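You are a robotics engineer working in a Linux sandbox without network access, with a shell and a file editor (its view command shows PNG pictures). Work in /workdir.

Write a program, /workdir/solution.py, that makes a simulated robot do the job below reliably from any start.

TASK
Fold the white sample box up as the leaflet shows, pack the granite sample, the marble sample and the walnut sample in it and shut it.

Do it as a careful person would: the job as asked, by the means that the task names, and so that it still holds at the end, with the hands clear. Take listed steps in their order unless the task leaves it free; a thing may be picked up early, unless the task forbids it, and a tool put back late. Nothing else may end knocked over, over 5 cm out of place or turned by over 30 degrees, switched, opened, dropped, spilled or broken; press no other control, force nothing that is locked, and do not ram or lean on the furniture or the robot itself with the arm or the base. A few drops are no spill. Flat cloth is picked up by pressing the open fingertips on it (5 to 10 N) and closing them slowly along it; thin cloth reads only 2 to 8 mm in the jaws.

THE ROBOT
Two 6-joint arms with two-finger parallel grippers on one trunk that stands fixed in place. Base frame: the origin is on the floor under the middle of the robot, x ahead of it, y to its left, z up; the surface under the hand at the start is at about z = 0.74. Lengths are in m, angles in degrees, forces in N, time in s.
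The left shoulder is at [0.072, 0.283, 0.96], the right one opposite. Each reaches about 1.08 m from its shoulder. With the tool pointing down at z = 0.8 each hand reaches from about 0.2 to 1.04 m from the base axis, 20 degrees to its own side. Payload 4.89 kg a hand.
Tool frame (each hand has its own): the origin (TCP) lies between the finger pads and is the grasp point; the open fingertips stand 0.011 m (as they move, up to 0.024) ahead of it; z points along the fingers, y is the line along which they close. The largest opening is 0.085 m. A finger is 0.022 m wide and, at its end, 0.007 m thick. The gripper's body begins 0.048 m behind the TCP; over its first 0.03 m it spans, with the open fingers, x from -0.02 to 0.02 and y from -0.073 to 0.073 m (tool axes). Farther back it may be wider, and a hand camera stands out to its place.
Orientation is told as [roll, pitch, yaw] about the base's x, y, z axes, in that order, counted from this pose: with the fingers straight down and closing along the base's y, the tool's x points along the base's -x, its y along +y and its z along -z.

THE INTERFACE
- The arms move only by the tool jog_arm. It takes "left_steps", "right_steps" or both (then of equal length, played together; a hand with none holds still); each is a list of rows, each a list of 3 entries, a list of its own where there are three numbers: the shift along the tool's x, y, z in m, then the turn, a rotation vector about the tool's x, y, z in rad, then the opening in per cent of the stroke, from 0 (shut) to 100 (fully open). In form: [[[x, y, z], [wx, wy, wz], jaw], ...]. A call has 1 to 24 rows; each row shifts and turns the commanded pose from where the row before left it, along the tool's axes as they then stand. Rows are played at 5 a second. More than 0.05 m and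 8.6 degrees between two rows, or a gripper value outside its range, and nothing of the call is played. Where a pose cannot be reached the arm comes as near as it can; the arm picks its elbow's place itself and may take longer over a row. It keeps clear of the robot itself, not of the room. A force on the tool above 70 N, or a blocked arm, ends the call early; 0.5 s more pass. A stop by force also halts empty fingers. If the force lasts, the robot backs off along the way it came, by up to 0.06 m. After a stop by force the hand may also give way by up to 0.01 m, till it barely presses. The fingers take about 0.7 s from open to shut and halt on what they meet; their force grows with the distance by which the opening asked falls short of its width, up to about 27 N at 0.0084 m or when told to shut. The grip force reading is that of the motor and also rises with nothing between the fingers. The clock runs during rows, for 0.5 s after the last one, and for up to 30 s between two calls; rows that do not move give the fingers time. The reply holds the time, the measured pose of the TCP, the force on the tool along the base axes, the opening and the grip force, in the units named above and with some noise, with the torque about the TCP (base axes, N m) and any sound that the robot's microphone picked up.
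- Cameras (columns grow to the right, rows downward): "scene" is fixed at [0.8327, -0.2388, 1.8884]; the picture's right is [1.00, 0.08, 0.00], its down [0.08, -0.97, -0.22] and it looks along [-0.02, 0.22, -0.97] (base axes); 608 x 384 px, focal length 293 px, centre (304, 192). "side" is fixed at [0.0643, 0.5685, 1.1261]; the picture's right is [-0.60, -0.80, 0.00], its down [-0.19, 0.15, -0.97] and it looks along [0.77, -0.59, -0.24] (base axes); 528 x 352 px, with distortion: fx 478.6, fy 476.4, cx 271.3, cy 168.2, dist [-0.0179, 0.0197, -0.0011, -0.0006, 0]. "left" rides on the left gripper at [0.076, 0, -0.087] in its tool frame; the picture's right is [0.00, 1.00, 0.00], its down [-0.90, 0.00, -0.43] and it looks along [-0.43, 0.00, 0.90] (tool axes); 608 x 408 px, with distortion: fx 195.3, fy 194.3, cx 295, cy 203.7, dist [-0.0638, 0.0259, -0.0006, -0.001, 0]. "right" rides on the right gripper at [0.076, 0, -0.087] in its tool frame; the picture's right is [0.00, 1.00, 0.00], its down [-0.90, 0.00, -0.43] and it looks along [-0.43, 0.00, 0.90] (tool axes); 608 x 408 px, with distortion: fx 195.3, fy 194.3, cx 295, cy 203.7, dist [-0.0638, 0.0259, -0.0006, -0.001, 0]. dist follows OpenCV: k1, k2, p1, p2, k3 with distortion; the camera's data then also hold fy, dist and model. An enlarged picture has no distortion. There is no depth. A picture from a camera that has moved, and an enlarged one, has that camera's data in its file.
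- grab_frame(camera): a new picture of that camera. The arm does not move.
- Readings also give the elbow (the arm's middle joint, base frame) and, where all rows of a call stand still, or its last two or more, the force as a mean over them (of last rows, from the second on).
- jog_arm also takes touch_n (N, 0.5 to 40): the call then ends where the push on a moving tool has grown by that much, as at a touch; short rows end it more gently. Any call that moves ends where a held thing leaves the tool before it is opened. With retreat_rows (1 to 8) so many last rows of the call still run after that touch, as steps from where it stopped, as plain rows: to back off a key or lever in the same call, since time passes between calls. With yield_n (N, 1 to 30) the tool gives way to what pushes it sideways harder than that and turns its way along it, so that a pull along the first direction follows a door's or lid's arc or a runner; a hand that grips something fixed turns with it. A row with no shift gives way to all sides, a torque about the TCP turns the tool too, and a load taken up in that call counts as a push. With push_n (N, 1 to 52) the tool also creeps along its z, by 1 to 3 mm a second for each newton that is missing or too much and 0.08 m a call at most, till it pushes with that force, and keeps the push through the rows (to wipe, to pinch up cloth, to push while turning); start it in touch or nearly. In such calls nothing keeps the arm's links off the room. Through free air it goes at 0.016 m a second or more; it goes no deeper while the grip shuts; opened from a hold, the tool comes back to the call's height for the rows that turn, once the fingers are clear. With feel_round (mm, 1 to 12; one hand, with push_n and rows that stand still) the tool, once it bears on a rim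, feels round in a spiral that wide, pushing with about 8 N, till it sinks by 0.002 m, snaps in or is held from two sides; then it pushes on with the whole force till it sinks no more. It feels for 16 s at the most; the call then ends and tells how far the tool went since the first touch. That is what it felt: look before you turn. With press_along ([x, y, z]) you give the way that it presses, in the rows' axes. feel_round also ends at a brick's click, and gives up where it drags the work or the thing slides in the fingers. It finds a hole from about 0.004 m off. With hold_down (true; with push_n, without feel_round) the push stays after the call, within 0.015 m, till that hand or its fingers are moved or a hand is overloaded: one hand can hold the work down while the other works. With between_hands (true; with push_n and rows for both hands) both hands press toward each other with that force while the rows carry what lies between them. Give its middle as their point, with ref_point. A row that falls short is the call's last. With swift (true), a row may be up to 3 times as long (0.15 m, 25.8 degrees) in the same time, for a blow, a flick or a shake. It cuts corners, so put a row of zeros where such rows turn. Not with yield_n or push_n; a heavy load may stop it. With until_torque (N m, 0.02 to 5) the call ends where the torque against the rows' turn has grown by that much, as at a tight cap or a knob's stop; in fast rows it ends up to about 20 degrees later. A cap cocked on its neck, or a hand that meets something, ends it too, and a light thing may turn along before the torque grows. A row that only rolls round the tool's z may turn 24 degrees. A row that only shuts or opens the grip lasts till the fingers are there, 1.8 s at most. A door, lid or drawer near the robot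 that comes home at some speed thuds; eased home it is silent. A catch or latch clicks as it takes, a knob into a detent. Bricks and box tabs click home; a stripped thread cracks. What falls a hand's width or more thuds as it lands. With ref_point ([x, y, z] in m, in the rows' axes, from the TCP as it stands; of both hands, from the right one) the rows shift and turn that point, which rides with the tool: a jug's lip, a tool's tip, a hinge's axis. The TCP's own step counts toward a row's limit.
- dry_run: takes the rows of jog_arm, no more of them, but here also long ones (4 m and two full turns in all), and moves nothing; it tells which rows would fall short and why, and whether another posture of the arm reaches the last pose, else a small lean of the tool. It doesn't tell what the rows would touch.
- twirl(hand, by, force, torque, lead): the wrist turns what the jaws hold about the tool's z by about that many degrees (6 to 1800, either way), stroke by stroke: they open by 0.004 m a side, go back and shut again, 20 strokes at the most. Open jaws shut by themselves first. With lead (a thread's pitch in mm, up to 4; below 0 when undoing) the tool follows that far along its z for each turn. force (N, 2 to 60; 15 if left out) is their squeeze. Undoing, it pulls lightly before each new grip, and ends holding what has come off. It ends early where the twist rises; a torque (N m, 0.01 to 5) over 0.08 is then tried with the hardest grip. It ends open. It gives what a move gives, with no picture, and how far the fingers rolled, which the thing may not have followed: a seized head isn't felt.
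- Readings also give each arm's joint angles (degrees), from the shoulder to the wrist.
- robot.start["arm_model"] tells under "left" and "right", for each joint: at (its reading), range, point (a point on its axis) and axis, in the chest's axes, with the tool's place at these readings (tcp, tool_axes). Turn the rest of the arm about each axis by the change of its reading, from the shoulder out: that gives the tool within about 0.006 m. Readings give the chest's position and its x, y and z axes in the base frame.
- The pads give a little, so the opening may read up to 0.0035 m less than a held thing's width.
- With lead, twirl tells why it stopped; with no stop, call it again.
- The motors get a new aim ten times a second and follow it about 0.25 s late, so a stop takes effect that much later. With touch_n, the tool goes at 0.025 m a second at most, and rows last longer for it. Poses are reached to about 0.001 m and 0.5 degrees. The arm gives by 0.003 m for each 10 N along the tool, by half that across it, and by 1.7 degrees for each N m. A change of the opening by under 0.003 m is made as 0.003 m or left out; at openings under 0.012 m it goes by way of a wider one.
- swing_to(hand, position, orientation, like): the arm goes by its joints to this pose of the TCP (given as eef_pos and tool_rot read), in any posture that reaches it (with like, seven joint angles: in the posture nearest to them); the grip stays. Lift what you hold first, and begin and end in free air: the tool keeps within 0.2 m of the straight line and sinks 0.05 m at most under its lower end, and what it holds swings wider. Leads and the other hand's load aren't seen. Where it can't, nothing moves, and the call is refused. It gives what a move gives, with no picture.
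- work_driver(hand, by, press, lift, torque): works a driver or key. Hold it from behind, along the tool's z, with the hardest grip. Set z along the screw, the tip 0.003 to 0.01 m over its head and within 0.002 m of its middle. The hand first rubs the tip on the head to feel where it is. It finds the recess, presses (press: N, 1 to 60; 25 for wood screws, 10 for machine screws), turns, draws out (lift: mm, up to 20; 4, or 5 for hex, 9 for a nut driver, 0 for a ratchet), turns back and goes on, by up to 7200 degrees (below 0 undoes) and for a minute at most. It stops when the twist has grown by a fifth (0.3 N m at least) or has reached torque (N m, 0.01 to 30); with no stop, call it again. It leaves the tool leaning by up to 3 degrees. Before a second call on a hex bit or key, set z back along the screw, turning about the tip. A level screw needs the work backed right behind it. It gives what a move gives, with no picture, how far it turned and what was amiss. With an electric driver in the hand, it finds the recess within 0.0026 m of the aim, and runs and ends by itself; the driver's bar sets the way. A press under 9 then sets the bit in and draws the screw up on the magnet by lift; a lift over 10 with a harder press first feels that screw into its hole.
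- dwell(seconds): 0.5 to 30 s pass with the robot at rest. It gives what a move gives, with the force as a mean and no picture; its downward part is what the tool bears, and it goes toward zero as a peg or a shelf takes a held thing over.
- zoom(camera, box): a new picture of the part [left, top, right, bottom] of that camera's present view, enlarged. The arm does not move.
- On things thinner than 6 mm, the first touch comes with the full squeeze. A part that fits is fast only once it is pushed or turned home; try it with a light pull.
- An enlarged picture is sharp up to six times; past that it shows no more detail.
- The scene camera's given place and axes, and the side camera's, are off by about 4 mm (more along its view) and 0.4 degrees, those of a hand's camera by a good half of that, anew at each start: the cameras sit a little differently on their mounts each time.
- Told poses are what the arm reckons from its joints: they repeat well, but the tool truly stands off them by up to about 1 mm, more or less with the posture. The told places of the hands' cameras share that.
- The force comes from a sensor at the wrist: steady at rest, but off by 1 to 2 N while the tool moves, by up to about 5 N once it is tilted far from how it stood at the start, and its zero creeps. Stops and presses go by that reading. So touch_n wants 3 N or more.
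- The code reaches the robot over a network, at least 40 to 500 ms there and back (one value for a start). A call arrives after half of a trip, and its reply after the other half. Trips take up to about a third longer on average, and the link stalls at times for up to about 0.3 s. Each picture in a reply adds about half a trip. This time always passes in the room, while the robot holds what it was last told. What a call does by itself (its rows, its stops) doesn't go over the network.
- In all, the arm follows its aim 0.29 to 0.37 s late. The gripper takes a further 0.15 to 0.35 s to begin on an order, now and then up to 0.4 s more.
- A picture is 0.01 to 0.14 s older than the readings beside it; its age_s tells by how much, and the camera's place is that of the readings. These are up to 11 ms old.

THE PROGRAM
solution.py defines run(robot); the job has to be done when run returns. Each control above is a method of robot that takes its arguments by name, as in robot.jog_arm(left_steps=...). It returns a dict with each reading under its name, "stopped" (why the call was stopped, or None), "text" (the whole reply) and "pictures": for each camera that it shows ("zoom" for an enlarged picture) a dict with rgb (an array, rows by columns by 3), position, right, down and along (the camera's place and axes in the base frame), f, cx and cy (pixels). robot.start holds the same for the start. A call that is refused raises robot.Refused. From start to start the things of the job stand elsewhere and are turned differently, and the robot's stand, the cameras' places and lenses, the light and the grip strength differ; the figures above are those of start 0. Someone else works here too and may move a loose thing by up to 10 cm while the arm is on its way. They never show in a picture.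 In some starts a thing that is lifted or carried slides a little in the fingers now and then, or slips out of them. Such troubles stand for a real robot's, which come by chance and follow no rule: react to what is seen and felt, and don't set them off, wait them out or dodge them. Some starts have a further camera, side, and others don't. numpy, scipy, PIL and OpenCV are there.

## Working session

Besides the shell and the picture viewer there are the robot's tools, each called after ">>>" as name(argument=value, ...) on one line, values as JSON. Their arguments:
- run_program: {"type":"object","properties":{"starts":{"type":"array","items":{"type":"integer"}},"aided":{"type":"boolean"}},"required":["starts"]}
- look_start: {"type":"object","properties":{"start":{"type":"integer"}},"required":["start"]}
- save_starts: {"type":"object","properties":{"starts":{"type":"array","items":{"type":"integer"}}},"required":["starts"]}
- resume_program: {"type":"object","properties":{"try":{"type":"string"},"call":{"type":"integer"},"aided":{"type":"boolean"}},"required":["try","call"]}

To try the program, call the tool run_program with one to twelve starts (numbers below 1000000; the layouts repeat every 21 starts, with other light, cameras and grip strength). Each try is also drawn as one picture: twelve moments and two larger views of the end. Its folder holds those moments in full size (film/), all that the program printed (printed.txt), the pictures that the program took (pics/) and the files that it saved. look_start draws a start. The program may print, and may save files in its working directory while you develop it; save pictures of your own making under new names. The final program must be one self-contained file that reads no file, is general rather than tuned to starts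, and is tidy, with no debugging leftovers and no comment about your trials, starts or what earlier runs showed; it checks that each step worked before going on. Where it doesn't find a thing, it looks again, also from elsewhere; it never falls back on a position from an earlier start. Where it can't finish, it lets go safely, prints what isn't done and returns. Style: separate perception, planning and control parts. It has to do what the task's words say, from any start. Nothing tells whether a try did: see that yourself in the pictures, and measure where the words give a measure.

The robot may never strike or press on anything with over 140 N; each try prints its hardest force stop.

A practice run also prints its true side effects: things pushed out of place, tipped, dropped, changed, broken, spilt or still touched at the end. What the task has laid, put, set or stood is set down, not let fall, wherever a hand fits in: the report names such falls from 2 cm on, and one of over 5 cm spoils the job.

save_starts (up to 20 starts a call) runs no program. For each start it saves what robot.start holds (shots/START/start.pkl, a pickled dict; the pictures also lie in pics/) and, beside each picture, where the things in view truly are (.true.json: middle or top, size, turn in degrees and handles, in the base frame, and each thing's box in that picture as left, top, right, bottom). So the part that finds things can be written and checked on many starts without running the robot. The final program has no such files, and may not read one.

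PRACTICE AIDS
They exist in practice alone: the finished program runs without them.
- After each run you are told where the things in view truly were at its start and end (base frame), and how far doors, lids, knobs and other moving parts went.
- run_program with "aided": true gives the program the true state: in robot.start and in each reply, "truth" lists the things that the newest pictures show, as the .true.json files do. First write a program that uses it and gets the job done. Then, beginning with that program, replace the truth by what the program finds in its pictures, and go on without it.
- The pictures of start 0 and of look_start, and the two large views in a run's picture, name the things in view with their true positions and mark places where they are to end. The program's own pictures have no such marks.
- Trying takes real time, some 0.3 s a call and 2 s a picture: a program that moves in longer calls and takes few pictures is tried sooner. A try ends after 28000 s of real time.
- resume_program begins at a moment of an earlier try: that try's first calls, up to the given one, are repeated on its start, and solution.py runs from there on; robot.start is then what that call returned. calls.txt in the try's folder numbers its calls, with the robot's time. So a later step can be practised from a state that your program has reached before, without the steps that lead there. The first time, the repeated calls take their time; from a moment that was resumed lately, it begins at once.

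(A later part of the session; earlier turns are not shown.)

```bash
cd /workdir && cat src/4_control.py src/5_job.py | head -c 29000
```

```text
# ======================================================================================
# Control
# ======================================================================================

TOOL_DOWN = np.diag([-1.0, 1.0, -1.0])
STIFFNESS = 2.2  # N for each mm that a fingertip is pressed on


class Rig:
    """Moves the hands through waypoints: poses, or pairs of a pose and an opening."""

    def __init__(self, robot):
        self.robot, self.reading = robot, robot.start
        self.aim = {hand: self.pose(hand) for hand in HANDS}
        self.opening = {hand: min(STROKE, self.width(hand)) for hand in HANDS}
        self.held = dict.fromkeys(HANDS)
        self.clicks = 0

    def pose(self, hand):
        turn = Rotation.from_euler('xyz', self.reading[hand + '_tool_rot'], degrees=True)
        return pose(turn.as_matrix() @ TOOL_DOWN, 1000 * np.array(self.reading[hand + '_eef_pos']))

    def width(self, hand):
        return 1000 * self.reading[hand + '_gripper_width']

    def force(self, hand):
        return np.array(self.reading[hand + '_contact_force'])

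    def note(self, reply):
        self.reading = reply
        self.clicks += sum(line.count('click') for line in reply['text'].splitlines() if 'heard' in line)
        for hand, least in self.held.items():
            if least and self.width(hand) < least:
                self.held[hand] = None
                raise Fault(f'the {hand} hand lost what it held')

    def _track(self, hand, waypoints, step, turn):
        last, opening, track = self.aim[hand], self.opening[hand], []
        for goal in waypoints if isinstance(waypoints, list) else [waypoints]:
            if isinstance(goal, tuple):
                goal, opening = goal
            way = goal[:3, 3] - last[:3, 3]
            twist = Rotation.from_matrix(last[:3, :3].T @ goal[:3, :3]).as_rotvec()
            count = int(np.ceil(max(norm(way) / step, np.degrees(norm(twist)) / turn, 1) - 1e-6))
            for part in np.arange(1, count + 1) / count:
                turned = last[:3, :3] @ Rotation.from_rotvec(twist * part).as_matrix()
                track.append((pose(turned, last[:3, 3] + way * part), opening))
            last = goal
        return track

    def _rows(self, hand, track):
        last, rows = self.aim[hand], []
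        for goal, opening in track:
            step, last = inv(last) @ goal, goal
            rows.append([(step[:3, 3] / 1000).tolist(), Rotation.from_matrix(step[:3, :3]).as_rotvec().tolist(),
                         float(np.clip(100 * opening / STROKE, 0, 100))])
        return rows

    def _after_stop(self, moved, stopped):
        """A stop makes both hands aim where they stand; a hand that was pressing has to press again."""
        for hand in HANDS:
            aim = self.aim[hand]
            if hand in moved or stopped:
                self.aim[hand] = self.pose(hand)
            if hand not in moved and 1.5 < norm(aim[:3, 3] - self.aim[hand][:3, 3]) < 20:
                self.robot.jog_arm(**{hand + '_steps': self._rows(hand, self._track(hand, aim, 5, 8))})
                self.aim[hand] = aim

    def move(self, paths, step=40.0, turn=8.0, touch=None):
        """Plays a path for each hand in paths; tells whether a touch of that many N ended it."""
        tracks = {hand: self._track(hand, path, step, turn) for hand, path in paths.items()}
        length = max(map(len, tracks.values()))
        for track in tracks.values():
            track += track[-1:] * (length - len(track))
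        done = restarts = 0
        while done < length:
            call = {'touch_n': touch} if touch else {}
            for hand, track in tracks.items():
                part = track[done:done + 24]
                call[hand + '_steps'] = self._rows(hand, part)
                self.aim[hand], self.opening[hand] = part[-1]
            reply = self.reading = self.robot.jog_arm(**call)
            short = 'out of reach' in reply['text'] or 'would meet' in reply['text']
            if short or reply['stopped']:
                self._after_stop(tracks, reply['stopped'])
            self.note(reply)
            if short:
                raise OutOfReach('a pose was out of reach')
            if not reply['stopped']:
                done += 24
            elif 'left the tool' in reply['text'] and restarts < 12:
                # Card that springs off a finger is reported like this, too; note() has checked the grip.
                row = re.search(r'stopped in row (\d+)', reply['text'])
                done += (int(row.group(1)) if row else len(part)) - 1
                restarts += 1
            elif touch:
                return True
            else:
                raise Fault(reply['stopped'])
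        return False

    def go(self, hand, path, **how):
        return self.move({hand: path}, **how)

    def ease(self, hand, path, limit=12):
        """Moves slowly where nothing should be in the way."""
        if self.go(hand, path, step=5, touch=limit):
            raise Fault(f'the {hand} hand met something')

    def rise(self, hand, height):
        self.go(hand, shift(z=height) @ self.aim[hand])

    def reaches(self, hand, poses):
        track = self._track(hand, poses, np.inf, 120.0)
        return 'short' not in self.robot.dry_run(**{hand + '_steps': self._rows(hand, track)})['text']

    def set_opening(self, hand, opening):
        self.go(hand, [(self.aim[hand], opening)] * 2)

    def grasp(self, hand, least, most):
        """Shuts the fingers on a thing of about known thickness and watches the grip from now on."""
        self.set_opening(hand, 0)
        if not least <= self.width(hand) <= most:
            raise Fault(f'the {hand} hand missed its grip')
        self.held[hand] = least

    def release(self, hand, opening):
        self.held[hand] = None
        self.set_opening(hand, opening)

    def touch_down(self, hand, contact):
        """Sets the shut fingertips down; tells how far above the expected contact they touched."""
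        self.go(hand, [(shift(z=100) @ contact, 0), shift(z=50) @ contact])
        if not self.go(hand, shift(z=-14) @ contact, step=4, touch=5):
            raise Fault(f'the {hand} hand found nothing to press on')
        return self.aim[hand][2, 3] - contact[2, 3]

    def press(self, hand, contact, force, tolerance=8):
        if self.touch_down(hand, contact) > tolerance:
            raise Fault(f'the {hand} hand met something')
        self.go(hand, shift(z=-max(0, force - self.force(hand)[2]) / STIFFNESS) @ self.aim[hand], step=4)

    def stroke(self, hand, way, force):
        """Draws the fingertips along; they follow what they bear on up and down."""
        track = self._track(hand, shift(*way) @ self.aim[hand], 5, 8)
        self.note(self.robot.jog_arm(push_n=force, press_along=(-Z @ self.aim[hand][:3, :3]).tolist(),
                                     **{hand + '_steps': self._rows(hand, track)}))
        self._after_stop([hand], self.reading['stopped'])

    def lift_off(self, *hands):
        self.move({hand: shift(z=20) @ self.aim[hand] for hand in hands}, step=10)
        self.move({hand: shift(z=100) @ self.aim[hand] for hand in hands})

    def wait(self, seconds):
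        self.note(self.robot.dwell(seconds=seconds))


# ======================================================================================
# The job
# ======================================================================================

CARD_GRIP = (1.0, 6.0)
SIDES = ('side_r', 'side_l')
EARS = ('ear_fr', 'ear_fl', 'ear_br', 'ear_bl')
FRONT = ('front', 'rim', 'inner')
LID_PARTS = ('back', 'lid', 'wing_l', 'wing_r', 'flap')
LOCKED = {'front': 89, 'rim': 82, 'inner': 97, 'side_r': 89, 'side_l': 89, 'ear_fr': 90, 'ear_fl': 90}
RAISED = 72.0  # a crease that rests at this angle or more counts as folded
OVERBENT = 147.0
CREEP = 10.0  # seconds for which an overbent crease is held, so that it takes a set
ATTEMPTS = 7


class Job:
    def __init__(self, robot):
        self.robot, self.rig, self.troubles = robot, Rig(robot), (Fault, robot.Refused)
        self.cameras = {hand: Camera() for hand in HANDS}
        self.box = self.edge = None
        self.samples, self.taken_from, self.packed = {}, {}, []

    # ---- looking

    def picture(self, hand):
        return View(self.robot.grab_frame(camera=hand)['pictures'][hand], self.cameras[hand], self.rig.width(hand))

    def look(self, poses):
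        with suppress(OutOfReach):
            self.rig.move({hand: [(there, STROKE)] + [there] * 2 for hand, there in poses.items()})
        return [self.picture(hand) for hand in poses]

    def look_into_tray(self):
        self.park('left')
        self.rig.go('right', [(overhead_view(self.box), STROKE)] * 3)
        picture = self.robot.zoom(camera='right', box=[145, 0, 445, 222])['pictures']['zoom']
        self.park('right')
        return View(picture, self.cameras['right'])

    def park(self, *hands):
        self.rig.move({hand: PARK[hand] for hand in hands or HANDS})

    def survey(self):
        """Finds the blank, the table's edge and the samples, and calibrates the hands' cameras."""
        self.rig.move({hand: shift(z=max(0, 1050 - self.rig.aim[hand][2, 3])) @ self.rig.aim[hand] for hand in HANDS})
        for poses in table_views():
            views = self.look(poses)
            blank = find_blank(views)
            if blank:
                views += self.look(next(box_views(blank.point(0, 60))))
                self.box = calibrate(views, blank)
                if self.box:
                    break
        else:
            raise Fault('the blank is not in sight')
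        self.edge = find_edge(views, self.box)
        self.samples = find_samples(views[:2], self.box, self.edge)
        if len(self.samples) < len(SAMPLES):
            self.park('right')
            self.locate_samples()

    def measure(self, *free):
        """Updates the box's place and the named creases from a picture of each hand."""
        middle = (0, 130, 40) if 'back' in free else (0, 60, 0) if self.unfolded(SIDES) else (0, 0, 0)
        for poses in box_views(self.box.point(*middle)):
            box = fit_box(self.look(poses), self.box, free)
            if box:
                self.box = box
                return box
        raise Fault('the box is not in sight')

    def locate_samples(self):
        """Looks the table over, from one place after another till all samples that are not packed show."""
        self.samples = {}
        for there in sample_views():
            self.samples.update(find_samples(self.look({'left': there}), self.box, self.edge))
            self.samples = {name: place for name, place in self.samples.items() if name not in self.packed}
            if len(self.samples) + len(self.packed) == len(SAMPLES):
                return

    def unfolded(self, names):
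        return [name for name in names if self.box.angles[name] < RAISED]

    # ---- folding

    def hold_down(self, crease):
        """Sets a hand down on the box; returns the hand that is to fold the crease, and the one that holds."""
        holder, u, v, heading, lean = HOLDS[crease]
        self.park()
        self.rig.press(holder, pressing(self.box.point(u, v, CARD), heading, lean), 20)
        return HANDS[holder == 'left'], holder

    def let_go(self, hand, holder):
        self.rig.rise(hand, 80)
        self.park(hand)
        self.rig.lift_off(holder)
        self.park(holder)

    def drag_blank(self, goal):
        """Drags the blank under two fingertips, a little too far because they slip."""
        rig, box = self.rig, self.box
        error = np.append((goal - box.place)[:2], wrap(goal[2] - box.place[2]))
        route = route_blank(box, goal + error * [0.15, 0.1, 0.3], self.samples.values(), self.edge)
        spots = {'left': box.point(0, -125, CARD), 'right': box.point(-30, 230, CARD)}
        self.park()
        for hand, heading in (('left', -60), ('right', 75)):
            rig.press(hand, pressing(spots[hand], heading), 10)
        seen = fit_box([self.picture(hand) for hand in HANDS], box, ())
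        if seen and norm((seen.place - box.place)[:2]) < 15:
            motions = [on_table(*place) @ inv(box.pose) for place in route]
            rig.move({hand: [shift(*(apply(motion, spot) - spot)) @ rig.aim[hand] for motion in motions]
                      for hand, spot in spots.items()})
            self.box = box.moved(goal)
        rig.lift_off(*HANDS)

    def bring_to_edge(self, goal):
        """Gets the blank near enough to its place for the near side wall to overhang the table's edge."""
        for _ in range(5):
            error = self.box.place - goal
            if -35 < error[0] < 25 and abs(error[1]) < 35 and abs(wrap(error[2])) < 7:
                return
            self.drag_blank(goal)
            self.measure(*SIDES)
        raise Fault('the blank does not slide to the edge')

    def raise_sides(self):
        """The left hand creases the near wall and tips the box up by it; the right hand takes the far wall."""
        if not self.unfolded(SIDES):
            return
        rig, goal = self.rig, folding_place(self.samples.values(), self.edge)
        self.bring_to_edge(goal)
        self.park()
        rest = self.box.angles['side_r']
        rig.go('left', [(near_pinch(self.box, 90, 200), 55), shift(-30) @ near_pinch(self.box, (90 + rest) / 2, 130),
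                        near_pinch(self.box, rest, 70)])
        rig.ease('left', near_pinch(self.box, rest))
        rig.grasp('left', *CARD_GRIP)
        self.box = self.box.moved(goal)
        rig.go('left', near_pinch(self.box, rest), step=5, turn=1)
        rig.go('left', [near_pinch(self.box, angle) for angle in np.linspace(rest, OVERBENT, 24)[1:]])
        self.box = self.box.folded(side_r=85)
        rig.wait(CREEP + 2)
        rig.go('left', [near_pinch(self.box, angle) for angle in np.linspace(OVERBENT, 86, 10)])
        if self.unfolded(['side_l']):
            self.raise_far_side()
        else:
            self.back_off('left')
        self.measure(*SIDES, *EARS)
        if self.unfolded(SIDES):
            raise Fault('a side wall does not stand')

    def raise_far_side(self, tip=65):
        rig, box, tipped = self.rig, self.box, self.edge.tipped
        rest = box.angles['side_l']
        tipping = [tipped(angle) @ near_pinch(box, 86) for angle in np.linspace(0, tip, 12)]
        rig.go('left', tipping)
        try:
            rig.go('right', [(tipped(tip) @ far_pinch(box, rest, 110), STROKE), tipped(tip) @ far_pinch(box, rest, 80)])
            rig.ease('right', tipped(tip) @ far_pinch(box, rest))
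            rig.grasp('right', *CARD_GRIP)
        except Fault:
            self.back_off('right')
            if rig.held['left']:
                rig.go('left', tipping[::-1])
            raise
        rig.release('left', 34)
        rig.go('left', [tipped(tip) @ near_pinch(box, 86, 90), shift(z=150) @ tipped(tip) @ near_pinch(box, 86, 120)])
        rig.go('right', [tipped(tip * (1 - part)) @ far_pinch(box, rest + (75 - rest) * part)
                         for part in np.linspace(0, 1, 14)[1:]])
        rig.go('right', [far_pinch(box, angle) for angle in np.linspace(75, OVERBENT, 14)[1:]])
        self.box = box.folded(side_l=87, **dict.fromkeys(EARS, -9))
        rig.wait(CREEP + 2)
        rig.go('right', [far_pinch(box, angle) for angle in np.linspace(OVERBENT, 88, 10)])
        rig.release('right', 30)
        rig.rise('right', 150)

    def take_tray(self, grip, thickness):
        rig, there = self.rig, self.box.pose @ grip
        self.park()
        rig.go('right', [(shift(z=70) @ there, 28), shift(z=35) @ there])
        rig.ease('right', there)
        rig.grasp('right', *thickness)

    def slide_tray(self, goal, tolerance):
        """Takes the tray by a wall and slides it to a place, unless it is within (x, y, yaw) of that."""
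        rig = self.rig
        for _ in range(3):
            box = self.box
            start = np.append(box.place[:2], goal[2] + wrap(box.place[2] - goal[2]))
            if (np.abs(start - goal) < tolerance).all():
                return
            grip, thickness = (SIDE_GRIP, CARD_GRIP) if self.unfolded(FRONT) else (FRONT_GRIP, (5, 15))
            self.take_tray(grip, thickness)
            rig.go('right', [on_table(*place) @ grip for place in between(start, goal, 8, 4.3)])
            self.box = box.moved(goal)
            rig.release('right', 25)
            rig.rise('right', 100)
            self.measure(*LID_PARTS[:2] if abs(wrap(goal[2] - 90)) < 45 else ())
        raise Fault('the tray does not stay where it is slid')

    def fold_ear(self, name):
        rig = self.rig
        if not self.unfolded([name]):
            return
        self.slide_tray(folding_place(self.samples.values(), self.edge), (15, 40, 8))
        box, camera = self.box, -1 if name.endswith('r') else 1
        rest = box.angles[name]
        hand, holder = self.hold_down(name)
        rig.go(hand, [(ear_pinch(box, name, rest, camera, 70), 38), ear_pinch(box, name, rest, camera, 35)])
        rig.ease(hand, ear_pinch(box, name, rest, camera))
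        rig.grasp(hand, *CARD_GRIP)
        rig.go(hand, [ear_pinch(box, name, angle, camera) for angle in np.linspace(rest, 145, 22)[1:]])
        self.box = box.folded(**{name: 85})
        rig.wait(CREEP)
        rig.go(hand, [ear_pinch(box, name, angle, camera) for angle in np.linspace(145, 85, 9)[1:]])
        rig.release(hand, 25)
        rig.go(hand, ear_pinch(box, name, 85, camera, 70))
        self.let_go(hand, holder)
        self.measure(name)
        if self.unfolded([name]):
            raise Fault('it does not stay in')

    def roll_front_wall(self):
        """Raises the front wall, rolls it over the ears and clicks its tabs home."""
        rig = self.rig
        if not rig.clicks:
            self.slide_tray(folding_place(self.samples.values(), self.edge), (6, 40, 2.5))
            hand, holder = self.hold_down('front')
            self.double_front_wall()
            self.lock_tabs()
            rig.release(hand, 22)
            rig.go(hand, rocking(self.box, 0, 70))
            self.let_go(hand, holder)
        if not rig.clicks:
            raise Fault('the tabs did not click home')
        self.box = self.box.folded(**LOCKED)
        self.measure()

    def double_front_wall(self):
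        """Takes the wall up from where it rests; lying flat, it is hooked by its overhanging corner."""
        rig, box = self.rig, self.box
        front, bend = box.angles['front'], box.angles['rim'] + box.angles['inner']
        if not self.unfolded(FRONT):
            rig.go('left', [(rocking(box, 0, 110), 34), rocking(box, 0, 60)])
            rig.ease('left', rocking(box, 0, 14))
            return
        if bend < 55:
            rig.go('left', [hooking(box, front, bend, offset) for offset in ((25, 80), (18, 25))])
            rig.ease('left', [hooking(box, front, bend, offset) for offset in ((14, -6), (0, -6))])
            rig.go('left', [hooking(box, angle, max(bend, min(angle, 12))) for angle in np.arange(front, 67, 5)]
                   + [rolling(box, 68, 12, 48, 20), rolling(box, 72, 12, 47, 45)]
                   + [rolling(box, angle, 12, 45, 45, 34) for angle in (76, 80, 85, 90)])
        else:
            rig.go('left', [rolling(box, 90, 12, 45, 45, 34, offset) for offset in ((45, 60), (45, 10))])
            rig.go('left', [rolling(box, 90, 12, 45, 45, 34, offset) for offset in ((45, -15), (0, -15))], step=8)
        rig.go('left', [rolling_over(box, angle) for angle in range(22, 156, 7)])
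        self.box = box.folded(**LOCKED)

    def lock_tabs(self):
        """Rocks the shut fingers on the doubled wall: that walks the tabs over the floor, then into their slots."""
        rig, strokes = self.rig, ((8, 13), (0, 12))
        for attempt in range(16):
            for tilt, height in strokes:
                if not (rig.clicks and tilt):
                    rig.go('left', [(rocking(self.box, tilt, height), 0)] * 2, turn=5)
            if rig.clicks or rig.width('left') < 2 * CARD:
                return
            lift = 3 * min(attempt // 3, 3)
            if rig.width('left') < 3 * CARD + 2:
                strokes = ((10, 15 + lift), (-6, 10), (-12 - lift, 8), (0, 9))
            else:
                strokes = ((-14, 10), (2, 14 + lift))

    def turn_lid_to_robot(self):
        """Swings the tray round, so that the lid overhangs the table's edge."""
        self.slide_tray(packing_place(self.samples.values(), self.edge), (9, 35, 5))

    def raise_back_wall(self):
        """Lifts the lid by a wing till the back wall stands, and lets it sink again."""
        self.turn_lid_to_robot()
        rig, box = self.rig, self.box
        rest = box.angles['back']

        def grip(angle, gap=15):
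            return pinching(box.folded(back=angle), 'wing_l', 0, gap, -20)

        hand, holder = self.hold_down('back')
        rig.go(hand, [(grip(rest + 40, 100), 60), grip(rest, 70)])
        rig.ease(hand, grip(rest))
        rig.grasp(hand, *CARD_GRIP)
        rig.go(hand, [grip(angle) for angle in np.linspace(rest, 92, 20)[1:]])
        self.box = box.folded(back=36)
        rig.wait(CREEP)
        rig.go(hand, [grip(angle) for angle in np.linspace(92, 42, 10)[1:]])
        rig.release(hand, 42)
        rig.go(hand, grip(42, 90))
        self.let_go(hand, holder)
        if self.measure(*LID_PARTS).angles['back'] < 18:
            raise Fault('the back wall lies flat again')

    def crease_tuck(self, name, hand, grip):
        """Overbends a wing or the flap, so that it rests at about a right angle."""
        rig, rest = self.rig, self.box.angles[name]
        rig.go(hand, [(shift(z=40) @ grip(rest, 90), 68), grip(rest, 60)])
        rig.ease(hand, grip(rest))
        rig.grasp(hand, *CARD_GRIP)
        rig.go(hand, [grip(angle) for angle in np.linspace(rest, 150, 24)[1:]])
        self.box = self.box.folded(**{name: 88})
        rig.wait(CREEP)
        rig.go(hand, [grip(angle) for angle in np.linspace(150, 90, 9)[1:]])
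        rig.release(hand, 34)
        rig.go(hand, grip(90, 90))

    def crease_wing(self, name):
        hand, holder = self.hold_down(name)
        self.crease_tuck(name, hand, partial(tuck_pinch, self.box, name, WING_LEANS[name], 1))
        self.let_go(hand, holder)

    def crease_flap(self):
        self.park()
        rest = self.box.angles['flap']
        for hand, lean, flip in FLAP_GRIPS:
            grip = partial(tuck_pinch, self.box, 'flap', lean, flip)
            path = [shift(z=40) @ grip(rest, 90)] + [grip(angle) for angle in np.linspace(rest, 157, 8)]
            if self.rig.reaches(hand, path):
                self.crease_tuck('flap', hand, grip)
                self.rig.rise(hand, 80)
                return
        raise Fault('neither hand reaches it')

    def fold_tuck(self, name):
        if not self.unfolded([name]):
            return
        self.turn_lid_to_robot()
        if name == 'flap':
            self.crease_flap()
        else:
            self.crease_wing(name)
        self.measure(*LID_PARTS)
        if self.unfolded([name]):
            raise Fault('it does not stay up')

    # ---- packing

    def obstacles(self, name):
        others = [sample_outline(place) for other, place in self.samples.items() if other != name]
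        tray = [self.box.point(u, v)[:2] for u in np.linspace(-100, 100, 11) for v in np.linspace(-104, 104, 11)]
        return np.vstack(others + [tray])

    def slide_sample(self, name):
        rig, place = self.rig, self.samples[name]
        way = next(slides(place, self.obstacles(name), self.edge), None)
        if way is None:
            raise Fault(f'there is no room to draw the {name} sample nearer')
        heading = bearing(place[:2] - LEFT_ARM_BASE) - 8
        rig.press('left', pressing(np.append(place[:2], TABLE + SAMPLE[2]), heading, 48), 8)
        rig.go('left', shift(*way[:2]) @ rig.aim['left'], step=8)
        rig.lift_off('left')

    def free_sample(self, name):
        """Finds a sample and slides it till the left hand can take it."""
        for _ in range(4):
            self.locate_samples()
            if name not in self.samples:
                raise Fault(f'the {name} sample is not in sight')
            place = self.samples[name]
            grip = sample_grip(place)
            if (grip_opening(place, self.obstacles(name))
                    and self.rig.reaches('left', [grip @ shift(z=-100), shift(z=70) @ grip, grip])):
                return
            self.slide_sample(name)
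        raise Fault(f'the {name} sample cannot be reached')

    def take_sample(self, name):
        """Grips a sample after a close look; returns the pose of the grip."""
        rig, place = self.rig, self.samples[name]
        views = self.look({'left': sample_grip(place) @ shift(z=-100)})
        seen = find_samples(views, self.box, self.edge).get(name)
        if seen is None or norm((seen - place)[:2]) > 15:
            raise Fault(f'the {name} sample has moved')
        place = self.samples[name] = seen
        grip, opening = sample_grip(place), grip_opening(place, self.obstacles(name))
        if not opening:
            raise Fault(f'there is no room for the fingers beside the {name} sample')
        rig.go('left', [(grip @ shift(z=-60), opening), grip @ shift(z=-30)], step=20)
        rig.ease('left', grip)
        rig.grasp('left', 40, 48)
        if abs(sample_shift(self.picture('left'), place)) > 8:
            raise Fault(f'the {name} sample does not lie in the middle of the fingers')
        return grip

    def carry(self, grip, put):
        """Carries a sample over the tray's wall and lowers it; tells whether it came to rest where it should."""
        rig = self.rig
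        rig.go('left', [shift(z=60) @ grip, shift(z=57) @ put], step=25)
        return rig.go('left', shift(z=-8) @ put, step=5, touch=5) and rig.aim['left'][2, 3] < put[2, 3] + 12

    def pack(self, name):
        rig = self.rig
        if name in self.taken_from and name not in self.packed:
            self.retrieve(name)
        if name in self.packed:
            return
        self.turn_lid_to_robot()
        self.park('right')
        self.free_sample(name)
        put = shift(z=CARD) @ sample_grip(packed_place(self.box, len(self.packed)))
        grip = self.take_sample(name)
        self.taken_from[name] = self.samples[name]
        if not self.carry(grip, put):
            self.carry(put, grip)
            raise Fault('it does not come to rest on the floor of the box')
        rig.release('left', 56)
        self.packed.append(name)
        rig.rise('left', 90)

    def retrieve(self, name):
        """Gets a sample that has slipped against the tray or into it to lie flat on the table again."""
        self.park('right')
        self.locate_samples()
        if name in self.samples and clearance(tray_walls(self.box), [self.samples[name][:2]]) > 70:
            return
        for _ in range(5):
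            box, walls = self.box, tray_walls(self.box)
            place = find_stray(self.look_into_tray(), box, name)
            if place is None:
                return
            top = touching(box, place)
            raised = self.rig.touch_down('left', top)
            self.rig.lift_off('left')
            inside, flat = in_tray(box, place), raised < 4
            if flat and not inside:
                return
            if flat and len(self.packed) == len(SAMPLES) - 1 and clearance(sample_outline(place), walls) > 9:
                self.packed.append(name)
                return
            others = [sample_outline(packed_place(box, number)) for number in range(len(self.packed)) if flat]
            obstacles = np.vstack([walls, *others])
            opening = grip_opening(place, obstacles)
            if inside and opening and self.lift_out(name, place, max(raised, 0), opening):
                return
            self.drag_stray(top, way_to_open(box, place, obstacles))
            self.measure()
        raise Fault('it cannot be got out of the tray')

    def lift_out(self, name, place, raised, opening):
        """Takes a sample back to where it came from; tells whether the fingers got it by its width."""
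        rig = self.rig
        grip = shift(z=CARD + raised) @ sample_grip(place)
        rig.go('left', [(shift(z=70) @ grip, opening), shift(z=40) @ grip], step=20)
        rig.go('left', grip, step=5, touch=5)
        rig.set_opening('left', 0)
        gripped = 40 < rig.width('left') < 50
        if gripped:
            rig.grasp('left', 40, 50)
            self.carry(rig.aim['left'], shift(z=min(raised, 6)) @ sample_grip(self.taken_from[name]))
        rig.release('left', opening)
        rig.rise('left', 90)
        return gripped

    def drag_stray(self, top, way):
        """While the right hand holds the tray, a fingertip draws a sample away from a wall."""
        rig = self.rig
        self.take_tray(FAR_SIDE_GRIP, CARD_GRIP
```

```bash
cd /workdir && cat src/4_control.py src/5_job.py | tail -c +29001
```

```text
)
        rig.press('left', shift(*-5 * normalised(way)) @ top, 8, np.inf)
        rig.stroke('left', way, 8)
        rig.lift_off('left')
        rig.release('right', 25)
        rig.rise('right', 100)

    # ---- shutting

    def shut(self):
        """Swings the lid over with a fingertip, draws the flap in behind the front wall and presses it home."""
        self.measure(*LID_PARTS)
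        self.turn_lid_to_robot()
        rig, box = self.rig, self.box
        back, start = box.angles['back'], box.angles['back'] + box.angles['lid']
        self.park()
        rig.go('right', [(shift(z=60) @ lid_push(box, back, start, -150, 15), 0), lid_push(box, back, start, -140, 18)])
        rig.go('right', lid_push(box, back, start, -70, 18), step=20)
        rig.go('right', [lid_push(box, max(back, np.interp(slope, [35, 80, 140], [33, 65, 90])), slope)
                         for slope in np.linspace(start, 145, 34)[1:]])
        self.box = box.folded(back=89, lid=91)
        rig.go('right', [straddling(box, 155, 0, 0)]
               + [straddling(box, 160, opening, 0) for opening in (0, 12, 24, 36, 46)])
        rig.go('right', [straddling(box, 162, 46, tilt) for tilt in (8, 16, 24, 28)])
        rig.go('right', [straddling(box, 163, *grip) for grip in ((40, 30), (35, 33), (31, 36), (31, 36))])
        rig.ease('right', [straddling(box, slope, 31, 36 - 0.7 * (slope - 163)) for slope in (165, 167, 169, 171, 172)])
        rig.go('right', [straddling(box, 172, 42, tilt) for tilt in (25, 16, 8, 0, -6)]
               + [straddling(box, 173, opening, -6) for opening in (30, 15, 0, 0)])
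        rig.ease('right', [straddling(box, slope, 0, 0) for slope in (175, 178, 181)])
        rig.wait(3)
        rig.lift_off('right')
        self.measure('back', 'lid')
        if self.box.angles['back'] + self.box.angles['lid'] < 176:
            raise Fault('the lid does not stay shut')

    # ---- the whole

    def back_off(self, hand):
        """Sets down what the hand carries, lets go and withdraws."""
        rig = self.rig
        if rig.held[hand] and rig.width(hand) > 30:
            rig.go(hand, shift(z=TABLE + 10 - rig.aim[hand][2, 3]) @ rig.aim[hand], step=5, touch=5)
        if rig.held[hand] or rig.width(hand) > 1:
            rig.release(hand, min(STROKE, rig.width(hand) + 20))
        if rig.aim[hand][2, 3] < 1000:
            with suppress(OutOfReach):
                rig.go(hand, rig.aim[hand] @ shift(z=-60), step=15)
            with suppress(OutOfReach):
                rig.rise(hand, max(0, 1000 - rig.aim[hand][2, 3]))

    def clear_hands(self):
        for hand in sorted(HANDS, key=lambda hand: -self.rig.aim[hand][2, 3]):
            for _ in range(3):
                try:
                    self.back_off(hand)
                    break
                except self.troubles as trouble:
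                    print(f'While withdrawing the {hand} hand: {trouble}.')

    def steps(self):
        """What is to be done, how, and the creases that have to be measured before another attempt."""
        def ear(what, name):
            return f'fold the {what} ear in', partial(self.fold_ear, name), (*SIDES, name)

        def tuck(what, name):
            return f'fold the {what} up', partial(self.fold_tuck, name), LID_PARTS

        return [('find the things', self.survey, ()),
                ('raise the side walls', self.raise_sides, SIDES + EARS),
                ear('right front', 'ear_fr'), ear('left front', 'ear_fl'),
                ('roll the front wall over', self.roll_front_wall, ('front',)),
                ear('right back', 'ear_br'), ear('left back', 'ear_bl'),
                ('raise the back wall', self.raise_back_wall, LID_PARTS),
                tuck('left wing', 'wing_l'), tuck('right wing', 'wing_r'), tuck('flap', 'flap'),
                *[(f'pack the {name} sample', partial(self.pack, name), LID_PARTS) for name in SAMPLES],
                ('shut the box', self.shut, LID_PARTS)]

    def attempt(self, what, step, creases):
        for number in range(ATTEMPTS):
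            try:
                if number and creases:
                    self.park()
                    self.measure(*creases)
                step()
                return True
            except self.troubles as trouble:
                print(f'Trying to {what}: {trouble}.')
                self.clear_hands()
        return False

    def run(self):
        steps = self.steps()
        while steps and self.attempt(*steps[0]):
            steps.pop(0)
        if steps:
            print('Not done: ' + '; '.join(what for what, *_ in steps) + '.')
        else:
            print('The samples are packed and the box is shut.')
        self.attempt('park the hands', self.park, None)


def run(robot):
    Job(robot).run()
```

```bash
cd /workdir && cat src/2_perception.py
```

```text
# ======================================================================================
# Perception
# ======================================================================================

class Camera:
    """What has been learnt about a hand's camera: its error on the mount, and how card and table look."""

    def __init__(self):
        self.error = np.zeros(6)
        self.white = self.table = None


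def mount_error(error):
    return pose(cv2.Rodrigues(np.radians(error[3:]))[0], error[:3])


class View:
    """A picture of a hand's camera."""

    def __init__(self, picture, camera, opening=STROKE):
        self.camera, self.rgb = camera, np.float32(picture['rgb'])
        gap, tips = np.interp(opening, [0, STROKE], [-0.05, 0.3]), np.interp(opening, [0, STROKE], [-0.02, 0.1])
        self.fingers = [gap, gap + 0.04, 0.58, 0.85, 1.6], [0.55, tips, tips, 0.4, 0.8]
        self.told = pose(np.stack([picture[axis] for axis in ('right', 'down', 'along')], 1),
                         1000 * np.array(picture['position']))
        self.focal = np.array([picture['f'], picture.get('fy', picture['f'])])
        self.centre = np.array([picture['cx'], picture['cy']]) - 0.5
        self.distortion = picture.get('dist', [0] * 5)
        self.develop()

    def develop(self):
        """Works out the view's pose and how much like white card each pixel looks."""
        self.pose = self.told @ mount_error(self.camera.error)
        white = self.camera.white
        self.colour = self.rgb / (np.percentile(self.rgb, 95, (0, 1)) if white is None else white)
        light = self.colour.mean(2)
        tint = norm(cv2.GaussianBlur(self.colour - light[..., None], (0, 0), 0.8), axis=2)
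        self.whiteness = light - (0 if white is None else 2.5) * tint
        if self.camera.table is not None:
            self.develop_cover(np.log(self.camera.table / white))

    def develop_cover(self, table):
        """Hue runs from 0 for the table's to 1 for grey, whatever the shade; cover is 1 where the table is hidden."""
        relative = np.log(np.maximum(cv2.GaussianBlur(self.colour, (0, 0), 0.8), 0.02)) - table
        toward_grey = table.mean() - table
        self.hue = relative @ toward_grey / max(toward_grey @ toward_grey, 1e-3)
        self.cover = np.clip(np.maximum(1.25 * self.hue - 0.25, 4 * relative.mean(2) - 1.4), 0, 1)

    def project(self, points):
        """The pixels of some points, and whether these lie in the picture and clear of the fingers."""
        seen = apply(inv(self.pose), points)
        x, y = np.moveaxis(np.clip(seen[..., :2] / np.maximum(seen[..., 2:], 1), -2, 2), -1, 0)
        k1, k2, p1, p2, k3 = self.distortion
        r = x * x + y * y
        scale = 1 + r * (k1 + r * (k2 + r * k3))
        pixels = np.stack([x * scale + 2 * p1 * x * y + p2 * (r + 2 * x * x),
                           y * scale + 2 * p2 * x * y + p1 * (r + 2 * y * y)], -1) * self.focal + self.centre
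        clear = y < np.interp(np.abs(x), *self.fingers)
        return pixels, clear & (pixels >= 1).all(-1) & (pixels <= np.array(self.rgb.shape[1::-1]) - 2).all(-1)

    def read(self, image, points):
        """The values of a one-channel image at some points in the room; nan where these are not in view."""
        pixels, seen = self.project(points)
        values = ndimage.map_coordinates(image, np.moveaxis(pixels[..., ::-1], -1, 0), order=1)
        return np.where(seen, values, np.nan)

    def read_colour(self, image, points):
        return np.stack([self.read(image[..., channel], points) for channel in range(3)], -1)


def edge_table(spacing=7.0):
    """Points along all panels' edges: panel number, point, outward direction, whether it is a cut edge."""
    rows = []
    for number, (name, corners) in enumerate(OUTLINES.items()):
        for a, b in zip(corners, np.roll(corners, -1, 0)):
            count = max(1, int(norm(b - a) / spacing))
            out = level(bearing(b - a) - 90)
            for part in (np.arange(count) + 0.5) / count:
                point = a + part * (b - a)
                beyond = tuple(point + 0.5 * out[:2])
                cut = all(cv2.pointPolygonTest(np.float32(other), beyond, False) < 0 for other in OUTLINES.values())
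                tab = 3 * (name == 'inner' and out[1] < -0.9 and 37 < abs(point[0]) < 71)
                if name != 'floor':
                    rows.append((number, np.append(point, CARD / 2) + tab * out, out, cut))
    return [np.array(column) for column in zip(*rows)]


def half_planes(corners, count=6):
    outs = [unit(bearing(b - a) - 90) for a, b in zip(corners, np.roll(corners, -1, 0))]
    return np.resize([[*out, -out @ corner] for out, corner in zip(outs, corners)], (count, 3))


EDGE_PANEL, EDGE_POINT, EDGE_OUT, EDGE_CUT = edge_table()
PANEL_BOUNDS = np.array([half_planes(corners) for corners in OUTLINES.values()])
ROLLED = ((0, 0), (12, 25), (25, 50), (37, 72), (82, 97))  # rim and inner wall bend together
MOVES_WITH = np.array([[hangs_on(panel, crease) for crease in CREASES] for panel in PANELS])


def dot(a, b):
    return (a * b).sum(-1, keepdims=True)


def normalised(vectors):
    return vectors / np.maximum(norm(vectors, axis=-1, keepdims=True), 1e-9)


def card_depths(box, eye, points):
    """For each panel, how far behind each point the line of sight meets it; inf where it does not."""
    back = inv(np.array([box.panel(name) for name in PANELS]))
    eyes = (back[:, :3, :3] @ eye + back[:, :3, 3])[:, None]
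    rays = normalised(points - eye) @ back[:, :3, :3].transpose(0, 2, 1)
    reach = (CARD / 2 - eyes[..., 2]) / np.where(np.abs(rays[..., 2]) < 1e-9, 1e-9, rays[..., 2])
    spots = eyes[..., :2] + reach[..., None] * rays[..., :2]
    inside = (spots @ PANEL_BOUNDS[..., :2].transpose(0, 2, 1) + PANEL_BOUNDS[:, None, :, 2] < 0).all(-1)
    return np.where(inside & (reach > 0), reach - norm(points - eye, axis=-1), np.inf)


class Contour:
    """The places where a view should show white card ending: the box's outline and its brown cut edges."""

    def __init__(self, box, view, every=1):
        eye, panel, cut = view.pose[:3, 3], EDGE_PANEL[::every], EDGE_CUT[::every]
        poses = np.array([box.panel(name) for name in PANELS])[panel]
        point = np.einsum('nij,nj->ni', poses[:, :3, :3], EDGE_POINT[::every]) + poses[:, :3, 3]
        out, face = np.einsum('nij,nj->ni', poses[:, :3, :3], EDGE_OUT[::every]), poses[:, :3, 2]
        ray = normalised(point - eye)
        across = np.cross(np.cross(face, out), ray)
        length = norm(across, axis=-1)
        across = normalised(across * np.sign(dot(across, out)))
        shown = -np.sign(dot(ray, face)) * face
        border = point + CARD / 2 * np.where(cut[:, None], shown, across)
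        depths = np.array([card_depths(box, eye, border + gap * across) for gap in (-2, 6)])
        depths[:, panel, np.arange(len(panel))] = np.inf
        backed, outline = np.isfinite(depths[0]).any(0), np.isinf(depths[1]).all(0)
        unhidden, brown = depths.min((0, 1)) > -3, cut & (dot(ray, out)[:, 0] < -0.3)
        inner = unhidden & (outline | brown) & ((np.abs(dot(ray, face)[:, 0]) > 0.12) | brown & backed)
        outer = unhidden & brown & ~outline

        def both(first, second):
            return np.concatenate([first[inner], second[outer]])

        self.panel, self.outline = both(panel, panel), both(outline, outline)
        self.point, self.across = both(border, point - CARD / 2 * shown), both(across, -across)
        self.weight = both(length * np.where(cut & ~outer, 1, 0.6), length * 0.6)
        self.pixel = norm(self.point - eye, axis=-1) / view.focal[0]

    def profiles(self, view, offsets):
        """The whiteness across the contour, at so many pixels outward."""
        steps = (self.across * self.pixel[:, None])[:, None] * np.asarray(offsets)[:, None]
        return view.read(view.whiteness, self.point[:, None] + steps)

    def match(self, view, reach):
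        """For each point, how many pixels outward the picture shows the edge, and how clearly (0 to 1)."""
        offsets = np.arange(-reach - 1.5, reach + 1.6, 0.5)
        values = self.profiles(view, offsets)
        drop = np.nan_to_num(values[:, :-4] - values[:, 4:])
        offsets, rows = offsets[2:-2], np.arange(len(drop))
        best = 1 + (np.sqrt(np.abs(drop)) * np.sign(drop) / (1 + (offsets / reach) ** 2))[:, 1:-1].argmax(1)
        for _ in range(2):
            uphill = np.array([drop[rows, best + k] for k in (-1, 0, 1)]).argmax(0) - 1
            best = np.clip(best + uphill, 1, len(offsets) - 2)
        before, peak, after = (drop[rows, best + k] for k in (-1, 0, 1))
        found = offsets[best] + 0.25 * np.clip((after - before) / np.maximum(2 * peak - before - after, 1e-6), -1, 1)
        clearness = np.clip((peak - 0.05) / 0.12, 0, 1) * (peak >= np.maximum(before, after))
        return found, np.where(np.isnan(values).any(1), np.nan, clearness)


def agreement(views, box, every=2):
    """How well the pictures bear out a box; tolerant of a few pixels."""
    total = 0.0
    for view in views:
        contour = Contour(box, view, every)
        values = contour.profiles(view, (-5, -2.5, -1, 1, 2.5, 5))
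        near = (values[:, [1, 2, 2]] - values[:, [3, 4, 3]]).max(1)
        near = np.clip(near / 0.2, 0, 1) * np.clip((values[:, 1:3].max(1) - 0.3) / 0.15, 0, 1)
        wide = np.where(contour.outline, np.clip((values[:, 0] - values[:, 5]) / 0.25, -1, 1), near)
        total += np.nansum(contour.weight * (0.6 * near + 0.4 * wide - 0.35))
    return total * every


def best_place(place, outlines, reach, turn, steps):
    """The place near a given one at which outlines show the most contrast.

    An outline is a view, an image, points, and for each point the step across the outline.
    """
    span, turns = (np.arange(-(most // step), most // step + 1) * step for most, step in zip((reach, turn), steps))
    shifts = np.stack(np.meshgrid(span, span, [0]), -1).reshape(-1, 1, 3)
    scores = np.zeros((len(turns), len(shifts)))
    for row, angle in zip(scores, turns):
        motion = turn_about(np.append(place[:2], 0), Z, angle)
        for view, image, points, across in outlines:
            inside, outside = (view.read(image, apply(motion, points + side * across) + shifts) for side in (-1, 1))
            row += np.nansum(np.clip(inside - outside, -0.5, 0.5), 1)
    best = np.unravel_index(scores.argmax(), scores.shape)
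    return place + shifts[best[1], 0] + Z * turns[best[0]]


def search_place(views, box, reach, turn, steps):
    outlines = []
    for view in views:
        contour = Contour(box, view, 4)
        points, across = contour.point[contour.outline], contour.across[contour.outline]
        outlines.append((view, view.whiteness, points, across * steps[0]))
    return box.moved(best_place(box.place, outlines, reach, turn, steps))


def search_angles(views, box, names):
    """Tries each crease through its range; the angle that was expected wins a tie."""
    for name in names:
        if name == 'front':
            trials = [box.folded(front=angle, rim=rim, inner=inner) for rim, inner in ROLLED
                      for angle in np.arange(0, 97, 3)]
        else:
            step = 1.5 if name in ('back', 'lid') else 3
            trials = [box.folded(**{name: angle}) for angle in np.arange(-24, 118, step)]
        box = max([box] + trials, key=lambda trial: agreement(views, trial) + 1.5 * (trial is box))
    return box


def refine(views, box, free, mount=(0.0, 0.0)):
    """Fits place and angles to the edges in the pictures; each view may be a little off its pose.

    With mount (mm, degrees), all views of a camera may also be off together by about that much.
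    Returns the box, the views' errors and the share of the box's edges that was found.
    """
    together = np.array([[a.camera is b.camera for a in views] for b in views])
    alone = np.tile(np.repeat((0.7, 0.08), 3), len(views))
    spread = np.kron(together, np.diag(np.repeat(mount, 3) ** 2)) + np.diag(alone ** 2)
    leeway = np.array([100.0] * 3 + [15.0 if name in free else 1.5 for name in CREASES])
    prior = linalg.block_diag(np.diag(leeway ** -2), inv(spread))
    start = np.concatenate([box.place, [box.angles[name] for name in CREASES], np.zeros(6 * len(views))])
    state, first, poses = start.copy(), 3 + len(CREASES), [view.pose for view in views]
    for reach in (7, 5, 4, 3, 2, 2):
        normal, pull = prior.copy(), prior @ (start - state)
        found = expected = 0.0
        pivots, hinges = map(np.array, zip(*map(box.crease, CREASES)))
        for number, view in enumerate(views):
            own = slice(first + 6 * number, first + 6 * number + 6)
            view.pose = poses[number] @ mount_error(state[own])
            contour = Contour(box, view)
            offset, clearness = contour.match(view, reach)
            point, across = contour.point, contour.across / contour.pixel[:, None]
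            slopes = np.zeros((len(point), len(state)))
            slopes[:, :2] = across[:, :2]
            slopes[:, 2] = np.radians(np.cross(point - box.pose[:3, 3], across)[:, 2])
            slopes[:, 3:first] = np.radians(dot(np.cross(point[:, None] - pivots, across[:, None]), hinges)[..., 0])
            slopes[:, 3:first] *= MOVES_WITH[contour.panel]
            moment = np.radians(np.cross(point - view.pose[:3, 3], across))
            slopes[:, own] = -np.hstack([across @ view.pose[:3, :3], moment @ view.pose[:3, :3]])
            weight = contour.weight * np.nan_to_num(clearness) / (1 + (3 * offset / reach) ** 2)
            normal += slopes.T @ (weight[:, None] * slopes)
            pull += slopes.T @ (weight * offset)
            found += contour.weight @ (np.nan_to_num(clearness) * (np.abs(offset) < 1.3))
            expected += contour.weight @ ~np.isnan(clearness)
            view.pose = poses[number]
        state += np.linalg.solve(normal, pull)
        box = Box(state[:3], dict(zip(CREASES, state[3:first])))
    return box, state[first:].reshape(-1, 6), found / max(expected, 40)


def level_grid(xs, ys, z):
    return np.stack(np.meshgrid(xs, ys, [z], indexing='ij'), -1)[:, :, 0]


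def cast(view, points, z):
    """Where the lines of sight through some points meet a level plane."""
    eye = view.pose[:3, 3]
    return eye + (points - eye) * (z - eye[2]) / (points[:, 2:] - eye[2])


def sample_silhouette(view, place, step):
    """A sample's outline in a view, as best_place takes it."""
    foot = sample_outline(place, SAMPLE[1])
    corners = np.vstack([np.pad(foot, ((0, 0), (0, 1)), constant_values=TABLE + z) for z in (0, SAMPLE[2])])
    hull = cv2.convexHull(np.float32(cast(view, corners, SAMPLE_MIDDLE)[:, :2]))[:, 0]
    rows = [(np.append(a + part * (b - a), SAMPLE_MIDDLE), step * level(bearing(b - a) - 90))
            for a, b in zip(hull, np.roll(hull, -1, 0))
            for part in np.arange(2.5, norm(b - a), 5) / norm(b - a)]
    return [view, view.cover, *map(np.array, zip(*rows))]


def map_table(views, box, xs, ys, z):
    """Maps of a level plane: where the table is covered, and where it is bare or only hidden by the box."""
    total, seen, boxed = np.zeros((3, len(xs), len(ys)), np.float32)
    for view in views:
        cover = view.read(view.cover, level_grid(xs, ys, z))
        for name in PANELS:
            corners = (cast(view, box.corners(name), z)[:, 1::-1] - [ys[0], xs[0]]) / [ys[1] - ys[0], xs[1] - xs[0]]
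            for image, value in ((cover, np.nan), (boxed, 1)):
                cv2.fillConvexPoly(image, np.int32(np.round(corners)), value)
        total += np.nan_to_num(cover)
        seen += ~np.isnan(cover)
    return total / np.maximum(seen, 1), np.where(seen > 0, 1 - total / np.maximum(seen, 1), 0.8 * boxed)


def find_edge(views, box):
    """The straight line before the box beyond which the table begins."""
    xs, ys = np.arange(-450, 0) + box.place[0], np.arange(-700, 300, 5.0)
    covered, bare = map_table(views, box, xs, ys, TABLE)
    steps = np.roll(covered, 4, 0) * np.roll(bare * (bare + covered > 0.9), -4, 0)
    steps = ndimage.uniform_filter1d(steps, 8, 0)
    headings, (rows, columns) = np.arange(-12, 12, 0.2), np.indices(steps.shape)
    scores = np.array([ndimage.map_coordinates(steps, [rows - ys * slope, columns], order=1).mean(1)
                       for slope in np.tan(np.radians(headings))])
    best = np.unravel_index(scores.argmax(), scores.shape)
    if scores[best] < 0.15:
        raise Fault("the table's edge is not in sight")
    return Edge(xs[best[1]] - 2, headings[best[0]])  # blur spreads the floor's strong hue on to the table


def band_means(image, cell, size, yaw, near, far):
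    """For a rectangle about each cell of a map, the means over four bands that lie so far outside its sides."""
    span = np.arange(-72, 73, cell)
    local = (level_grid(span, span, 0) @ rotation(Z, yaw))[..., :2]
    beyond = np.abs(local) - np.divide(size, 2)
    bands = [(near < beyond[..., k]) & (beyond[..., k] < far) & (beyond[..., 1 - k] < 0) & (sign * local[..., k] >= 0)
             for k in (0, 1) for sign in (-1, 1)]
    return np.array([cv2.filter2D(image, -1, band / band.sum(), borderType=cv2.BORDER_REPLICATE) for band in bands])


def sample_candidates(views, box, edge, cell=3.0):
    """Places outside the box where something of a sample's size has bare table on three sides, clearest first."""
    xs, ys = np.arange(edge.x - 60, edge.x + 560, cell), np.arange(-600, 540, cell)
    grid = level_grid(xs, ys, SAMPLE_MIDDLE)
    covered, bare = map_table(views, box, xs, ys, SAMPLE_MIDDLE)
    yaws, scores = np.arange(0, 180, 10), []
    for yaw in yaws:
        inside = band_means(covered, cell, SAMPLE[:2], yaw, -np.inf, 0).mean(0)
        sides = np.sort(band_means(bare, cell, SAMPLE[:2], yaw, 7, 19), 0)
        scores.append(inside + 0.2 * sides[0] + 0.8 * sides[1] - 1)
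    score, yaw = np.max(scores, 0) * (edge.distance(grid) > 0), yaws[np.argmax(scores, 0)]
    while score.max() > 0.56:
        best = np.unravel_index(score.argmax(), score.shape)
        yield np.append(grid[best][:2], yaw[best])
        score[norm(grid - grid[best], axis=-1) < SAMPLE[1] - 3] = 0


def fit_sample(views, place):
    for reach, turn, steps in ((12, 15, (3, 3)), (3, 3, (1, 1))):
        outlines = [sample_silhouette(view, place, steps[0] + 1) for view in views]
        place = best_place(place, outlines, reach, turn, steps)
    return place


def sample_shift(view, place):
    """How far along its length a sample between the fingers lies from a place."""
    def contrast(along):
        _, image, points, across = sample_silhouette(view, place + along * level(place[2]), 2)
        return np.nansum(view.read(image, points - across) - view.read(image, points + across))

    return max(np.arange(-60, 61, 2), key=contrast)


def material(views, place):
    """Tells the samples apart: walnut is red, marble is light, granite is neither."""
    top = apply(on_table(*place), level_grid(np.linspace(-38, 38, 20), np.linspace(-16, 16, 9), SAMPLE[2]))
    hue = np.nanmedian([view.read(view.hue, top) for view in views])
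    light = np.nanmedian([view.read(view.colour.mean(2), top) for view in views])
    return 'walnut' if hue > 1.8 else 'marble' if light > 0.68 else 'granite'


def find_samples(views, box, edge):
    """The places of the samples that are seen lying on the table."""
    samples = {}
    for place in sample_candidates(views, box, edge):
        place = fit_sample(views, place)
        samples.setdefault(material(views, place), place)
    return samples


def likeness(view, grid, name):
    """A map in which a sample stands out from card and table: by its hue, its light or its speckles."""
    light, cover, hue = (np.nan_to_num(view.read(image, grid)) for image in (view.colour.mean(2), view.cover, view.hue))
    red = np.clip(hue - 1.3, 0, 1)
    speckles = np.clip(np.abs(light - cv2.GaussianBlur(light, (0, 0), 1.5)) / 0.08, 0, 1)
    return {'walnut': red, 'marble': 3 * light * cover * (1 - red), 'granite': speckles}[name]


def find_stray(view, box, name, cell=2.0):
    """The place of a sample that lies, leans or stands in the tray or by it, seen from above; or None."""
    grid = apply(box.pose, level_grid(np.arange(-110, 190, cell), np.arange(-140, 130, cell), 32))
    image, best, place = likeness(view, grid, name), 0.45, None
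    for size in SEEN_FROM_ABOVE:
        for yaw in range(0, 180, 6):
            inside, outside = (band_means(image, cell, size, yaw, *band) for band in ((-9, 0), (1, 7)))
            contrasts = np.tanh((inside - outside) / 0.5)
            scores = (contrasts.min(0) + contrasts.mean(0)) / 2
            if scores.max() > best:
                best, place = scores.max(), np.append(grid.reshape(-1, 3)[scores.argmax(), :2], box.place[2] + yaw)
    return place


def fit_box(views, guess, free):
    """The box as the pictures show it, or None; it is sought near the guess first, then farther off."""
    best, most = None, 0.57
    for reach, turn, steps in ((0, 0, (1, 1)), (140, 60, (10, 5))):
        box = search_place(views, guess, reach, turn, steps)
        box = search_angles(views, search_place(views, box, 28, 6, (7, 2)), free)
        fitted, _, found = refine(views, box, free)
        if found > most:
            best, most = box.moved(fitted.place).folded(**{name: fitted.angles[name] for name in free}), found
        if found > 0.77:
            break
    return best


def find_blank(views):
    """Seeks the flat blank all over the table and learns from it how card and table look to each camera."""
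    box = search_place(views, Box([800, -180, 180]), 260, 180, (20, 8))
    box = search_place(views, box, 21, 8, (7, 2))
    card = apply(box.pose, level_grid(np.arange(-80, 81, 10), np.arange(-170, 320, 10), CARD))
    table = np.vstack([box.point(u, v) for u in (-190, -160, 160, 190) for v in range(-200, 400, 10)]
                      + [box.point(u, v) for u in range(-190, 200, 10) for v in (-260, -240, -220, 400, 420, 440)])
    for view in views:
        view.camera.white = np.nanmedian(view.read_colour(view.rgb, card), (0, 1))
        view.camera.table = np.nanmedian(view.read_colour(view.rgb, table), 0)
        if not (view.camera.white > view.camera.table).all():
            view.camera.white = view.camera.table = None
            return None
    return calibrate(views, box)


def calibrate(views, blank):
    """Learns from pictures of the blank how the cameras sit on their mounts; returns the blank, or None."""
    for view in views:
        view.camera.error = np.zeros(6)
        view.develop()
    blank, errors, found = refine(views, blank, (), (2.3, 0.25))
    if found < 0.75:
        return None
    for view in views:
        view.camera.error = errors[[other.camera is view.camera for other in views]].mean(0)
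        view.develop()
    return blank
```

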